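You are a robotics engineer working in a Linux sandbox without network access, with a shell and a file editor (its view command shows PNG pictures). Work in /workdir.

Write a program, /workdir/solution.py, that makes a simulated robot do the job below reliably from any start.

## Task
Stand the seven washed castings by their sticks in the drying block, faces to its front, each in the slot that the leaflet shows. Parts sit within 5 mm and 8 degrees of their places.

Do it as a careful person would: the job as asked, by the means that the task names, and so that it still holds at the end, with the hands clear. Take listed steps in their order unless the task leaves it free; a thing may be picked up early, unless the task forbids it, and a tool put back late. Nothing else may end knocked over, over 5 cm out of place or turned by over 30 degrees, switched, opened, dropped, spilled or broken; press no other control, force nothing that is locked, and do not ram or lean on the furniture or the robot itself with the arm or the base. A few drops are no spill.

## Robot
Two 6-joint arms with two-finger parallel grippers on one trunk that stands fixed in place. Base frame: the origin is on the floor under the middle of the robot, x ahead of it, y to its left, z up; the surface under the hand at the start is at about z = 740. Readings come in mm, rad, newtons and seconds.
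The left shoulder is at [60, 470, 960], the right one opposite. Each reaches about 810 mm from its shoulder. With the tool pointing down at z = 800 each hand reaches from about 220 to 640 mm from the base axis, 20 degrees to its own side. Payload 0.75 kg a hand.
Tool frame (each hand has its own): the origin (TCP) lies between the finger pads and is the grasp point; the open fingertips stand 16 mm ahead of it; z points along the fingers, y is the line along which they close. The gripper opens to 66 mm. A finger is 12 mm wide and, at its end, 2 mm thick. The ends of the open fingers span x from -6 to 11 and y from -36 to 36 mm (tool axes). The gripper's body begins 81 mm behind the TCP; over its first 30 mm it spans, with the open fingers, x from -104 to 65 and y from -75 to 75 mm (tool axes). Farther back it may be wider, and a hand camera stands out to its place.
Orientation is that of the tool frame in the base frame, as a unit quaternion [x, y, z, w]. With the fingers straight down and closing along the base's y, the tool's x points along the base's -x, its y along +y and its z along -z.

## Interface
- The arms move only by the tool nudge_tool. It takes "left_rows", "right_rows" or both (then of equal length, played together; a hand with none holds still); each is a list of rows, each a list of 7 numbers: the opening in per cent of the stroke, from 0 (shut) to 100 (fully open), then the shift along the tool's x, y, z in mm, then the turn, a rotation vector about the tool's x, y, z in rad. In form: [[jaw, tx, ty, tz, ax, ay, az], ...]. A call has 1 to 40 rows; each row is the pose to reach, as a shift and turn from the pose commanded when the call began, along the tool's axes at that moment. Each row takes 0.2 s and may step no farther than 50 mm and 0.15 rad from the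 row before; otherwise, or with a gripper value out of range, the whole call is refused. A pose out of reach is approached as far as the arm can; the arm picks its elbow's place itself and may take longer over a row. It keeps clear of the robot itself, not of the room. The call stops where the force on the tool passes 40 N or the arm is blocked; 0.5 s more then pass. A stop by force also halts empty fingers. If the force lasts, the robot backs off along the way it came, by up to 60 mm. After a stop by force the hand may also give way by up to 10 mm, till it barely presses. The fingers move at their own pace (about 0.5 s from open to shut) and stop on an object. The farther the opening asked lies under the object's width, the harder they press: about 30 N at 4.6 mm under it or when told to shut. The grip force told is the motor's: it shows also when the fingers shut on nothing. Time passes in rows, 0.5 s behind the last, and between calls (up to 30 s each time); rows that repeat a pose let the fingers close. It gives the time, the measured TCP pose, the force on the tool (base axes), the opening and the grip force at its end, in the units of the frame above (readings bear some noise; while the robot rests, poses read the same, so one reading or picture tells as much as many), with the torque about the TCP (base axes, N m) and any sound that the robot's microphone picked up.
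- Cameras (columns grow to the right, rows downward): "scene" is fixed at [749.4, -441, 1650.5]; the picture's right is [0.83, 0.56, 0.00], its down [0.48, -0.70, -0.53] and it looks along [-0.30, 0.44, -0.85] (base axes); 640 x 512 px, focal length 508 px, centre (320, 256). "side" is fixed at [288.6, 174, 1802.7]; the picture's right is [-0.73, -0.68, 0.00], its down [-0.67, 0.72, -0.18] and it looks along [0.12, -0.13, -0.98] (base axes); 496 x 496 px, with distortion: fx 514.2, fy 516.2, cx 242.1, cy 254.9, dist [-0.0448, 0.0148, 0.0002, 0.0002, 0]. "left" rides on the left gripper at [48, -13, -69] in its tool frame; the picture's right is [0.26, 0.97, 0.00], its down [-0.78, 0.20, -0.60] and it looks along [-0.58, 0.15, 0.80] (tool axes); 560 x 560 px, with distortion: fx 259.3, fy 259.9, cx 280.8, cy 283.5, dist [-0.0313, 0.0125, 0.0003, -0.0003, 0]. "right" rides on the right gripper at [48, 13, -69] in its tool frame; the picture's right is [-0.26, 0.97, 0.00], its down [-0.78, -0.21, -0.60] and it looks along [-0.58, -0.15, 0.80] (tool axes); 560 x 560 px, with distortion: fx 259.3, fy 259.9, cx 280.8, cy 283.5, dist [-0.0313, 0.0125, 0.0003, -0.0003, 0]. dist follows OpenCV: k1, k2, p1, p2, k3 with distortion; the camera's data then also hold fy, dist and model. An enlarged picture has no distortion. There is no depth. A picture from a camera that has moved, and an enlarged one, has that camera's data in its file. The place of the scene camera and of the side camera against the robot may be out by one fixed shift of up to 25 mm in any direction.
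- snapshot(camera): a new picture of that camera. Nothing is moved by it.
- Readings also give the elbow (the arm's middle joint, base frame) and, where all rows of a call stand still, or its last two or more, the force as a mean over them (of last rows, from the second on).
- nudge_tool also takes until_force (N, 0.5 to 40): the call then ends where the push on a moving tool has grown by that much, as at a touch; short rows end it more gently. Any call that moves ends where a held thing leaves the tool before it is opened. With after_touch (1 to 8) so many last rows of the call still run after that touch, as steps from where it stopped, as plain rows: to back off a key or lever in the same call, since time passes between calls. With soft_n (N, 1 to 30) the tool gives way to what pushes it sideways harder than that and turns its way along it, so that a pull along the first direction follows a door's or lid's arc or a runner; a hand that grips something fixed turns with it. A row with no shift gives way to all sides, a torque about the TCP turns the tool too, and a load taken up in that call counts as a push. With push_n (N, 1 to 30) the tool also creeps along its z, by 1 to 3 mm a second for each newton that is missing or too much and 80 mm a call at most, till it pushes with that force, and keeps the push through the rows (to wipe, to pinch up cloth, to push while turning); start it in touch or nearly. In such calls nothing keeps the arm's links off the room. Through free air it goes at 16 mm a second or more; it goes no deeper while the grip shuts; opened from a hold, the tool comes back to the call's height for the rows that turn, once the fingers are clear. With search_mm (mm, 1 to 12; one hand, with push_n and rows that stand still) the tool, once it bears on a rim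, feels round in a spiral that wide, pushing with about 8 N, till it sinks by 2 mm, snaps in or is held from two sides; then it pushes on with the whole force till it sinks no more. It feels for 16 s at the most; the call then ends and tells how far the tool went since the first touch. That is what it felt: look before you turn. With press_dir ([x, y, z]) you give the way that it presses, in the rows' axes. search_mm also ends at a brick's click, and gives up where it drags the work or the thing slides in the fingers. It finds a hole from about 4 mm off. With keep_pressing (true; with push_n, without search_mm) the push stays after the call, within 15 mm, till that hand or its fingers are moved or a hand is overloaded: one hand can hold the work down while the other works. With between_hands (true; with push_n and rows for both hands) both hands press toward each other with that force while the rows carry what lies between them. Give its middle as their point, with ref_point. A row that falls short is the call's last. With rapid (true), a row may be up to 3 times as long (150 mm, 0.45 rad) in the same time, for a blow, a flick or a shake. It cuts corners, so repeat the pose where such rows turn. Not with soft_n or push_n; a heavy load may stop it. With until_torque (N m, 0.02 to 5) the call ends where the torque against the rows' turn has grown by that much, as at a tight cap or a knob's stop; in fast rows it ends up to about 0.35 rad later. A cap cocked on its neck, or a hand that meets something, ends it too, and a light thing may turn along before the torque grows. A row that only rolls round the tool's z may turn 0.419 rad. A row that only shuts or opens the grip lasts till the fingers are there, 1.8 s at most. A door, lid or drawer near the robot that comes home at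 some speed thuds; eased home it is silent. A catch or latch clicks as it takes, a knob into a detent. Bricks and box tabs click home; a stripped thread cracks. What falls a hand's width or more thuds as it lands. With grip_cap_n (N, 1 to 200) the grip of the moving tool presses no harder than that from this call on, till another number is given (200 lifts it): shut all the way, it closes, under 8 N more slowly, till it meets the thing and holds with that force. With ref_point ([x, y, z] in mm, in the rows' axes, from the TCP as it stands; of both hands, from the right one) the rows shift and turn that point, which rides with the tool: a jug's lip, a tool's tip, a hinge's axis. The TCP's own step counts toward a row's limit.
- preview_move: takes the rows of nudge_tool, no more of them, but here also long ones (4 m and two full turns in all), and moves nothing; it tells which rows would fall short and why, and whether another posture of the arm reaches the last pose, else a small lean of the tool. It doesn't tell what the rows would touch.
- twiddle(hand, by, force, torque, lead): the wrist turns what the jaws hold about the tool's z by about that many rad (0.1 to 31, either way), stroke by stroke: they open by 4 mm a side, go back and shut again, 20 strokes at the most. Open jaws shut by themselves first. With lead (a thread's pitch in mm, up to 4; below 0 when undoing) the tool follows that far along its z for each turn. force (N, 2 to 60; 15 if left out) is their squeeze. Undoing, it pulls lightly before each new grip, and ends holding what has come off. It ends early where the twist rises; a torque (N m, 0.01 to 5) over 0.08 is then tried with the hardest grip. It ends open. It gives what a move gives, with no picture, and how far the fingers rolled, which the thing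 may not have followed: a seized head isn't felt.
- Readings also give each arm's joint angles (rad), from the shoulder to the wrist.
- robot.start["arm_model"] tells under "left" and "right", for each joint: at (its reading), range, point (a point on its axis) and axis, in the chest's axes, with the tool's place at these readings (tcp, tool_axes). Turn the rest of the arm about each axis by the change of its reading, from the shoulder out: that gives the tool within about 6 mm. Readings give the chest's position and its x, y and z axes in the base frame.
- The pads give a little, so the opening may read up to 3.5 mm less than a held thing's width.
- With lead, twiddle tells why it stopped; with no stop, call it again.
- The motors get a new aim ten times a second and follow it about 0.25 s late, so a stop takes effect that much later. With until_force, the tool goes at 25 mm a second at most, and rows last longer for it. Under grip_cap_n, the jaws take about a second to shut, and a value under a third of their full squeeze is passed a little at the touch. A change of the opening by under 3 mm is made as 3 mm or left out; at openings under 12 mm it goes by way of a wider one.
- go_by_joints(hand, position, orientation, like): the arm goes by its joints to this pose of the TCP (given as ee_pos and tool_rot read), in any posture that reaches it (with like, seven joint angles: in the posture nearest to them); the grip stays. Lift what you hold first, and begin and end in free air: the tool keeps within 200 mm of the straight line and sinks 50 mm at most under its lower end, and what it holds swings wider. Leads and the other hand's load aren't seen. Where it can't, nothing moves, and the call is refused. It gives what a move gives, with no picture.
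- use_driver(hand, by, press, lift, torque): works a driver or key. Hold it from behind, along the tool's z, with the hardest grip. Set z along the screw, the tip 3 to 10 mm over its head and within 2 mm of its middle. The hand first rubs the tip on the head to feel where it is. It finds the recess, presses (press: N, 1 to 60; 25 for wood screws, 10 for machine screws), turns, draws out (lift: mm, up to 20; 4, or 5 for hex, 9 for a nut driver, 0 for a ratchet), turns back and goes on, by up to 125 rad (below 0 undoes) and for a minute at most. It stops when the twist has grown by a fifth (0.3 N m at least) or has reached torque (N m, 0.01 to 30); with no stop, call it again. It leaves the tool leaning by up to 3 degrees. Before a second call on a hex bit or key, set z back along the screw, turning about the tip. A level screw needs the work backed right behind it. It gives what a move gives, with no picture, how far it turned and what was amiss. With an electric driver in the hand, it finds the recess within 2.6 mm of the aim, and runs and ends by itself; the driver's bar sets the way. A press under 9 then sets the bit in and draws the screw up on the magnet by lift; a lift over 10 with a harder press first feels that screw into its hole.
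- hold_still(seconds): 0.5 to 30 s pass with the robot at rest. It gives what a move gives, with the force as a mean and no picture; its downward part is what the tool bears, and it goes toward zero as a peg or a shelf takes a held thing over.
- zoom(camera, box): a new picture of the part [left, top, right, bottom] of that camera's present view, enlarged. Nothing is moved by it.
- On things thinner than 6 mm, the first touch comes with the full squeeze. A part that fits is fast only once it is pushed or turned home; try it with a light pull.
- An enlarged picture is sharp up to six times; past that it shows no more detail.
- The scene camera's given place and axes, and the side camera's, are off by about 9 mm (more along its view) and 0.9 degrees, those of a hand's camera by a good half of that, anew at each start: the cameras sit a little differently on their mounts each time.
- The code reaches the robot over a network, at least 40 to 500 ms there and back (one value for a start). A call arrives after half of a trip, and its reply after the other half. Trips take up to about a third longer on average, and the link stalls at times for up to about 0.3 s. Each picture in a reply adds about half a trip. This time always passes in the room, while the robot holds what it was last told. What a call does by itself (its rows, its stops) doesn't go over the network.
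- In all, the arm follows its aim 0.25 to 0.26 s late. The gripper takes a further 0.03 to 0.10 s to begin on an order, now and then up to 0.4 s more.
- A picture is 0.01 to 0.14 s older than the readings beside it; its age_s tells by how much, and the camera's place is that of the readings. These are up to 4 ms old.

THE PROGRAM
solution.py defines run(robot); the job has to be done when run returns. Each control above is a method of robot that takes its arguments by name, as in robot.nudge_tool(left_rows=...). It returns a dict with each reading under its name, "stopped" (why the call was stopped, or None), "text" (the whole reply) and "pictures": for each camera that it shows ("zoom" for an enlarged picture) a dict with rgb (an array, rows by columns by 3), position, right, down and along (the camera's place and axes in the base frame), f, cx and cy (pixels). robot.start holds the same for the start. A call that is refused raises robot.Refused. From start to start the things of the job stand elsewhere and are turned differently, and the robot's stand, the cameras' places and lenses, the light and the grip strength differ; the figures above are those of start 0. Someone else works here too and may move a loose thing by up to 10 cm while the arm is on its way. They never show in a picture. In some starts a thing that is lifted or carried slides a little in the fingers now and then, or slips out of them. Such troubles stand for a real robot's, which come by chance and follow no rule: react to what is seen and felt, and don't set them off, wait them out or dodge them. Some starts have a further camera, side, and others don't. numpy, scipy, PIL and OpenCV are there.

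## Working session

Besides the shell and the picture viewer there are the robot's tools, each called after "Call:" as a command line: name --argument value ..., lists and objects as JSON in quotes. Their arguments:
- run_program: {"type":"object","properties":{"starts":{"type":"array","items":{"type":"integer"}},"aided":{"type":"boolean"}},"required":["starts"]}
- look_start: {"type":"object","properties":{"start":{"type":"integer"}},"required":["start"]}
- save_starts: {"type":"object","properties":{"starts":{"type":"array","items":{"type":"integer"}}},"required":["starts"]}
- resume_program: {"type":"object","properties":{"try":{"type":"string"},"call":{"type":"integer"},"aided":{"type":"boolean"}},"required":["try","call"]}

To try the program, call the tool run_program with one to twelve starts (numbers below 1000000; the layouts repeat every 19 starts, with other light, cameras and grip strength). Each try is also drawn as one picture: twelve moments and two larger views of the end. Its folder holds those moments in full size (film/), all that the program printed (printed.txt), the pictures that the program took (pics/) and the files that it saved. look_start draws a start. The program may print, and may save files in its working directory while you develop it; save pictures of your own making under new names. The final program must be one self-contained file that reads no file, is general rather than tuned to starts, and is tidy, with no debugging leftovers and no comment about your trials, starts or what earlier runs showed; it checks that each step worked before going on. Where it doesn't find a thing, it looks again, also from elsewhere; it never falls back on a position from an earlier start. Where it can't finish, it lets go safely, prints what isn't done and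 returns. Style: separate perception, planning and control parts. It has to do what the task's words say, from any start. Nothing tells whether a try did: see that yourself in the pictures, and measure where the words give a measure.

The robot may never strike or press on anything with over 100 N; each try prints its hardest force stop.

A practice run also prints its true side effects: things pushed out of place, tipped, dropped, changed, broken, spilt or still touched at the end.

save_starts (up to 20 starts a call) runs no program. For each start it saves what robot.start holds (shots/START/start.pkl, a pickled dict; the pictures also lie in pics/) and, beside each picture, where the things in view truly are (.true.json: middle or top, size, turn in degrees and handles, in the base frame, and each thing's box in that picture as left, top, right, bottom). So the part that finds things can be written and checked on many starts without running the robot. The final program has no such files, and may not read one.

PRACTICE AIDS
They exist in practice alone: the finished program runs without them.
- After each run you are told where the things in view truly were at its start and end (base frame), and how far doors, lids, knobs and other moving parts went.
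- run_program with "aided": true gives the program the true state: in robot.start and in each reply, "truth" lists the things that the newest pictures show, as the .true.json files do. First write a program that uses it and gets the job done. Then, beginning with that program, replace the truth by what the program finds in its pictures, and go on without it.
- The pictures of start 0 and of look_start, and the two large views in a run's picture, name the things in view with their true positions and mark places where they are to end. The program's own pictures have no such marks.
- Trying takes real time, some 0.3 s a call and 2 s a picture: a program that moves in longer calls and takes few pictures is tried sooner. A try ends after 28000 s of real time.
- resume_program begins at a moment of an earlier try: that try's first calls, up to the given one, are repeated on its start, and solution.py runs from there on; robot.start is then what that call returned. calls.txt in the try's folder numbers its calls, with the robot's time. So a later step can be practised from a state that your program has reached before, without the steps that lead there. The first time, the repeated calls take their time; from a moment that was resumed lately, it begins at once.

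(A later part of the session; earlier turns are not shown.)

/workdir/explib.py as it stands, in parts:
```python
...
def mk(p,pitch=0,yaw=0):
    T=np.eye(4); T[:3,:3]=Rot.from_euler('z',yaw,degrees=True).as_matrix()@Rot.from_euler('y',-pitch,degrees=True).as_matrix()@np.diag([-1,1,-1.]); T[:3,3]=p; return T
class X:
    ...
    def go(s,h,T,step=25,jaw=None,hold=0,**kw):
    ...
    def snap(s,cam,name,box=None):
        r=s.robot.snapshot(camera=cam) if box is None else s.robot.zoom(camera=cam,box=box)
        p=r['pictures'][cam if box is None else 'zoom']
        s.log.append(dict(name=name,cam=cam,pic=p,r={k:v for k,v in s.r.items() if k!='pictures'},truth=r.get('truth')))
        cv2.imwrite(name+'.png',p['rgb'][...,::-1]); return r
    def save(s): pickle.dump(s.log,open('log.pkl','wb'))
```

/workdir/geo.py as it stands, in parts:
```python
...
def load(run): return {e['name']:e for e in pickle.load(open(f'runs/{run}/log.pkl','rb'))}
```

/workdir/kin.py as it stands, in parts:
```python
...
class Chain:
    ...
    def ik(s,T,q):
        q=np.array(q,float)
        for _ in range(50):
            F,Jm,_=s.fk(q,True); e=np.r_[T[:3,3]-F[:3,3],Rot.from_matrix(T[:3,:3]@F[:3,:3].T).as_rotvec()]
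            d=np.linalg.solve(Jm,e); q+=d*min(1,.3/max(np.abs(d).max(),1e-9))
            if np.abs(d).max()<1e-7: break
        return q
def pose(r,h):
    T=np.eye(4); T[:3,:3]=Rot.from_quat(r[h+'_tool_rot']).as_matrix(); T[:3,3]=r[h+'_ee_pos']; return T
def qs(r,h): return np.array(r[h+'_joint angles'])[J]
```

```bash
cd /workdir; python - <<'E'
from kin import *
import pickle
np.set_printoptions(suppress=True,linewidth=200,precision=1,floatmode='fixed')
st=pickle.load(open('shots/11/start.pkl','rb')); ch=Chain(st,'left'); rec=pickle.load(open('runs/005_start11/rec.pkl','rb'))
pc=pm=None
for i,(T,r) in enumerate(rec):
    q=qs(r,'left'); qc=ch.ik(T,q); qm=ch.ik(pose(r,'left'),q)
    f=lambda a:' '.join(f'{v:6.1f}' for v in a)
    if pc is not None and (i<24 or 44<=i<80): print(f'{i:3d}',f((qc-pc)*1e3),'| moved',f((qm-pm)*1e3),'| e',f((qm-qc)*1e3),'|',f(pose(r,'left')[:3,3]-T[:3,3]))
    pc,pm=qc,qm
E
```

```text
  1    0.0  131.0   16.0 -117.8   -1.4  188.3 | moved    0.7  132.2    3.9 -127.3    2.8  193.7 | e   -3.7   -8.3   -6.3    0.2    2.3   -5.8 |    2.8   -0.4    6.5
  2   -0.0    0.0   -0.0   -0.0    0.0    0.0 | moved    0.6    2.0   -1.2    1.7    2.2   -4.0 | e   -3.0   -6.3   -7.5    1.9    4.5   -9.9 |    2.7   -0.3    5.9
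  3    0.0   -0.0    0.0    0.0    0.0   -0.0 | moved   -0.1    0.4    1.0    1.5   -1.8    0.1 | e   -3.1   -5.9   -6.5    3.4    2.7   -9.8 |    2.4   -0.1    5.0
  4   -3.0    1.7   -3.6   -0.8   -2.2   -2.2 | moved    0.3    0.7    1.0   -4.7    1.2    2.7 | e    0.2   -7.0   -1.9   -0.6    6.1   -4.8 |    0.9   -0.2    5.0
  5   -3.0    1.8   -3.6   -0.7   -2.2   -2.3 | moved   -2.2    2.2    0.7    1.5   -0.6   -1.7 | e    1.0   -6.5    2.4    1.7    7.7   -4.3 |   -0.1    1.1    3.4
  6   -3.0    1.8   -3.6   -0.7   -2.2   -2.3 | moved   -3.3    1.5   -2.6   -0.2   -1.1   -3.2 | e    0.6   -6.8    3.5    2.1    8.9   -5.2 |   -0.1    1.7    3.3
  7   -3.0    1.8   -3.7   -0.7   -2.2   -2.3 | moved   -1.8    2.2   -2.2   -2.4   -0.6    0.7 | e    1.8   -6.3    4.9    0.4   10.5   -2.1 |   -0.6    1.7    3.0
  8   -3.0    1.8   -3.7   -0.6   -2.2   -2.3 | moved   -3.9    3.0   -4.2   -0.8   -3.5   -2.1 | e    0.9   -5.1    4.4    0.3    9.2   -1.9 |   -0.3    1.8    2.4
  9   -2.9    1.8   -3.7   -0.6   -2.2   -2.3 | moved   -2.1   -0.7   -2.9   -0.9   -3.8   -3.7 | e    1.7   -7.6    5.2   -0.1    7.5   -3.2 |   -0.7    1.2    3.3
 10    2.9   -1.8    3.7    0.6    2.2    2.3 | moved    0.1    2.1   -3.0    3.0    2.1   -1.9 | e   -1.1   -3.7   -1.5    2.3    7.5   -7.4 |    1.1    1.2    3.0
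 11    3.0   -1.8    3.7    0.6    2.2    2.3 | moved    0.4   -0.3    0.6   -1.4   -1.0    2.3 | e   -3.7   -2.2   -4.5    0.3    4.3   -7.4 |    2.4    0.9    3.0
 12    3.0   -1.8    3.7    0.7    2.2    2.3 | moved    0.8   -0.6    2.5   -4.8   -1.2    7.1 | e   -5.9   -1.0   -5.6   -5.2    0.9   -2.6 |    3.4    0.5    2.9
 13    3.0   -1.8    3.6    0.7    2.2    2.3 | moved    4.7    0.6   -0.2    3.4    1.8   -1.6 | e   -4.2    1.3   -9.5   -2.5    0.5   -6.5 |    3.1   -0.8    2.5
 14    3.0   -1.8    3.6    0.7    2.2    2.3 | moved    3.2   -1.1    6.1   -0.3    1.1    1.0 | e   -4.0    2.0   -7.0   -3.6   -0.6   -7.8 |    2.6   -0.5    1.4
 15    3.0   -1.7    3.6    0.8    2.2    2.2 | moved    1.7    1.8    0.6    1.6    3.4    2.2 | e   -5.3    5.5  -10.0   -2.8    0.7   -7.8 |    3.4   -0.2    0.5
 16    3.0   -1.7    3.6    0.8    2.2    2.2 | moved    2.7   -0.9    3.7   -0.7    1.7   -0.7 | e   -5.6    6.4   -9.8   -4.2    0.2  -10.7 |    3.5   -0.2    0.1
 17    3.0   -1.7    3.5    0.8    2.2    2.2 | moved    3.9    0.6    4.1   -0.8    3.0    5.8 | e   -4.7    8.7   -9.3   -5.8    0.9   -7.2 |    3.1   -0.3   -1.0
 18    3.0   -1.7    3.5    0.8    2.2    2.2 | moved    3.3   -0.6    3.1    4.5    1.9   -0.5 | e   -4.4    9.8   -9.7   -2.1    0.7   -9.9 |    2.8   -0.1   -1.9
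 19    3.0   -1.7    3.5    0.9    2.2    2.2 | moved    3.1    0.4    4.0   -0.6    2.8    2.4 | e   -4.3   11.9   -9.2   -3.5    1.3   -9.6 |    2.7    0.1   -2.9
 20   -3.0    1.7   -3.5   -0.9   -2.2   -2.2 | moved    0.1   -0.1    0.6   -0.4    0.1    0.7 | e   -1.2   10.1   -5.0   -3.1    3.6   -6.7 |    1.1    0.2   -3.0
 21   -3.0    1.7   -3.5   -0.8   -2.2   -2.2 | moved   -0.1   -0.4    0.4   -0.1   -0.1   -0.0 | e    1.7    8.0   -1.1   -2.3    5.7   -4.6 |   -0.4    0.3   -2.9
 22   -3.0    1.7   -3.5   -0.8   -2.2   -2.2 | moved   -2.8    0.1   -1.5    2.7    1.4   -4.5 | e    1.9    6.3    0.9    1.2    9.3   -6.9 |   -0.7    1.5   -2.6
 23   -3.0    1.7   -3.6   -0.8   -2.2   -2.2 | moved   -3.9   -0.0   -0.4   -1.7   -1.9    0.8 | e    1.0    4.6    4.1    0.3    9.5   -3.9 |   -0.7    2.5   -2.5
 44   -0.0   -3.5    0.1    2.8   -0.2   -4.4 | moved   -0.7    0.2    1.6   -0.6    0.9    0.3 | e   -0.1    8.1   -6.2   -4.3    7.0   -0.8 |    1.2   -0.3   -1.1
 45   -0.0   -3.5    0.1    2.8   -0.2   -4.4 | moved   -0.6   -0.9    0.9    0.8   -1.9   -5.2 | e   -0.7   10.7   -5.4   -6.2    5.3   -1.6 |    1.2   -0.1   -2.7
 46   -0.0   -3.5    0.0    2.8   -0.1   -4.4 | moved    0.6    0.4   -1.4    6.6    1.2   -6.7 | e   -0.1   14.7   -6.8   -2.4    6.6   -3.9 |    0.9    0.2   -4.6
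 47   -0.0   -3.5    0.0    2.8   -0.1   -4.5 | moved    0.2    0.3   -0.1    3.5    0.9   -5.8 | e    0.1   18.5   -6.9   -1.7    7.6   -5.2 |    0.7    0.6   -6.5
 48   -0.0   -3.5   -0.0    2.8   -0.1   -4.5 | moved   -0.8   -1.3    2.6   -3.9   -2.6    2.5 | e   -0.7   20.6   -4.2   -8.3    5.1    1.8 |    0.7    0.7   -8.0
 49   -0.0   -3.5   -0.0    2.8   -0.1   -4.5 | moved   -1.1   -0.6   -0.2    4.8   -0.3  -10.7 | e   -1.8   23.5   -4.4   -6.3    5.0   -4.4 |    0.9    1.5   -9.7
 50    0.0    3.5    0.0   -2.8    0.1    4.5 | moved    0.3    0.2   -0.9    1.6    1.0    0.3 | e   -1.6   20.2   -5.3   -1.9    5.8   -8.6 |    0.9    1.5   -8.1
 51    0.0    3.5    0.0   -2.8    0.1    4.5 | moved    0.1   -0.1   -0.4    0.8    0.4    3.7 | e   -1.5   16.7   -5.6    1.7    6.1   -9.4 |    0.9    1.5   -6.5
 52    0.0    3.5   -0.0   -2.8    0.1    4.5 | moved   -0.2   -0.3    1.1   -3.8   -0.4    4.0 | e   -1.7   12.9   -4.6    0.7    5.6   -9.9 |    1.0    1.4   -4.8
 53    0.0    3.5   -0.0   -2.8    0.1    4.4 | moved    0.2   -0.1    0.1   -2.7   -0.9    5.6 | e   -1.4    9.4   -4.5    0.7    4.5   -8.8 |    1.0    0.9   -3.1
 54    0.0    3.5   -0.1   -2.8    0.2    4.4 | moved   -0.0    0.2   -0.4   -2.0    0.6    3.8 | e   -1.5    6.1   -4.9    1.5    4.9   -9.4 |    1.2    0.7   -1.3
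 55    0.0    3.5   -0.1   -2.8    0.2    4.4 | moved   -0.4   -0.3    1.5   -5.8   -0.2    8.3 | e   -1.8    2.3   -3.3   -1.6    4.5   -5.5 |    1.4    0.6    0.5
 56    0.0    3.5   -0.1   -2.7    0.2    4.4 | moved    0.1    0.2   -0.4    0.3    0.1   -0.3 | e   -1.7   -1.1   -3.6    1.4    4.4  -10.2 |    1.4    0.5    2.0
 57    0.0    3.5   -0.1   -2.7    0.2    4.4 | moved    0.1    0.4   -0.9   -1.7    0.7    3.5 | e   -1.6   -4.2   -4.3    2.4    4.9  -11.0 |    1.6    0.2    3.8
 58    0.0    3.6   -0.2   -2.7    0.2    4.4 | moved    0.0    0.8   -0.8   -4.6    0.1    6.8 | e   -1.6   -6.9   -4.9    0.6    4.8   -8.6 |    1.9   -0.4    5.6
 59    0.0    3.6   -0.2   -2.7    0.2    4.3 | moved   -0.3    4.6    0.0   -3.9    0.1    5.9 | e   -1.9   -5.9   -4.7   -0.6    4.6   -7.0 |    2.0   -0.3    5.1
 60   -0.0   -3.6    0.2    2.7   -0.2   -4.3 | moved   -0.1    0.3    0.4   -0.6   -0.0    0.9 | e   -2.0   -2.0   -4.5   -4.0    4.8   -1.8 |    2.0   -0.2    3.4
 61   -0.0   -3.6    0.2    2.7   -0.2   -4.4 | moved    0.0    0.3   -0.1    0.4    0.5   -2.8 | e   -2.0    1.8   -4.8   -6.3    5.5   -0.3 |    2.0   -0.1    1.8
 62   -0.0   -3.5    0.1    2.7   -0.2   -4.4 | moved    0.5   -0.4   -0.2    4.4    1.0   -6.8 | e   -1.5    5.0   -5.1   -4.7    6.6   -2.7 |    1.7    0.2    0.2
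 63   -0.0   -3.5    0.1    2.7   -0.2   -4.4 | moved   -0.1   -0.9    2.9    2.0   -0.8   -5.3 | e   -1.6    7.6   -2.4   -5.4    6.0   -3.6 |    1.2    1.0   -2.0
 64   -2.1   -7.1    3.9   -7.8   -6.9   -2.4 | moved   -0.3    0.0   -1.5    1.7   -6.6   -1.9 | e    0.2   14.7   -7.8    4.1    6.3   -3.1 |    0.6    0.4   -5.1
 65  -14.1  -21.9   26.7  -10.2  -27.4   -1.3 | moved  -11.7   -5.0   22.5  -13.6  -17.9    0.4 | e    2.6   31.7  -12.0    0.7   15.9   -1.4 |    0.4    0.8  -11.1
 66   15.6   39.3  -10.1  -20.5   18.7   42.3 | moved    7.0    0.3   -0.1  -16.3    1.0   29.3 | e   -6.1   -7.4   -2.0    4.8   -1.8  -14.5 |    2.6    1.5    3.7
 67   14.0    2.5  -34.7   56.0   42.1  -37.2 | moved   14.9    0.6  -20.0   35.3   41.0  -16.0 | e   -5.2   -9.3   12.7  -15.9   -2.9    6.8 |    1.1    2.6    2.5
 68  -14.5  -10.0   26.7  -24.4  -11.6   21.0 | moved   -9.1    2.7    2.5   -8.1    0.8    8.2 | e    0.1    3.5  -11.5    0.5    9.5   -6.0 |    2.0   -1.3    2.7
 69    3.3   10.9  -30.1   22.4  -16.0  -32.6 | moved    0.2    0.4  -13.3   22.3  -15.6  -32.4 | e   -3.0   -7.1    5.3    0.4    9.8   -5.9 |    1.1    3.6    3.2
 70    9.3  -10.7   22.7  -19.5   18.1   25.4 | moved    9.5    0.1    6.5  -19.8   13.1   30.2 | e   -2.8    3.7  -10.8    0.1    4.8   -1.0 |    2.7   -0.7    1.8
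 71   -3.6   18.9  -36.1   22.9   15.0  -19.9 | moved   -1.2    5.1  -17.2   15.2    7.8  -21.4 | e   -0.4  -10.1    8.1   -7.6   -2.5   -2.6 |   -0.3    0.3    3.4
 72   -1.6  -46.0   66.6  -32.8  -15.1   26.8 | moved   -0.5   -5.3   45.7  -20.5   -2.0   18.7 | e    0.7   30.6  -12.8    4.7   10.5  -10.6 |    0.6    0.8  -11.2
 73   -0.6   11.6  -20.0    3.0   23.4   -1.3 | moved   -1.2   -1.1   -0.9   -6.5   14.3    6.5 | e    0.0   17.9    6.3   -4.8    1.4   -2.7 |   -1.4    2.7  -10.3
 74   -5.8   19.5  -20.0  -19.5  -48.5   -9.2 | moved   -5.5    0.1  -19.9  -21.0  -40.6   -5.5 | e    0.4   -1.5    6.4   -6.4    9.4    0.9 |   -0.2    2.1    0.6
 75  -11.1  -25.7   11.6   43.7  -21.4  -38.8 | moved  -10.6   -0.8    1.7   41.7  -23.9  -40.3 | e    1.0   23.4   -3.6   -8.4    6.9   -0.6 |   -0.1    0.8   -9.5
 76   20.0    9.1  -27.9   30.0   33.4  -17.3 | moved   14.9    0.3  -16.7   27.3   26.8  -11.4 | e   -4.1   14.5    7.6  -11.0    0.3    5.3 |    0.3    3.7   -8.7
 77  -21.2  -26.0   78.0 -111.3  -29.7   83.1 | moved  -15.9  -13.8   62.5  -96.3  -25.8   72.0 | e    1.2   26.7   -7.8    3.9    4.2   -5.8 |   -0.4    0.6  -11.4
 78   13.6   29.0  -72.1  119.4   41.5  -73.2 | moved    6.6    1.4  -57.1  110.9   34.7  -70.0 | e   -5.8   -0.8    7.2   -4.6   -2.6   -2.6 |    1.2    3.3   -1.5
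 79   19.8   10.0   -9.2    4.1   23.5    7.9 | moved   18.8   -0.2   -4.0   -2.2   21.8   17.3 | e   -6.8  -11.0   12.5  -10.9   -4.3    6.8 |    1.6    3.3    2.8
```

```bash
cd /workdir
cat explib.py - > solution.py <<'E'
import json
def run(robot):
    x=X(robot)
    def gj(h,T):
        x.r=robot.go_by_joints(hand=h,position=[float(v) for v in T[:3,3]],orientation=[float(v) for v in Rot.from_matrix(T[:3,:3]).as_quat()]); x.cmd[h]=T.copy()
        print(x.r['t'],pose(x.r,h)[:3,3]-T[:3,3],list(x.r.get('pictures',{})))
    gj('left',mk([380,400,980],-12)); gj('right',mk([380,-400,980],-12))
    for h,s in (('left',1),('right',-1)):
        for k,y in enumerate((400,240,80)):
            x.go(h,mk([380,s*y,960],-12)); x.snap(h,f'{h}{k}')
            if k<2: x.snap(h,f'{h}f{k}',[140,120,420,400])
        x.go(h,mk([380,s*400,960],20),jaw=40); x.snap(h,f'{h}g0',[140,120,420,400])
        x.go(h,mk([380,s*400,960],20),jaw=100); x.snap(h,f'{h}g1',[140,120,420,400])
    x.save()
E
```

```text
(no output)
```

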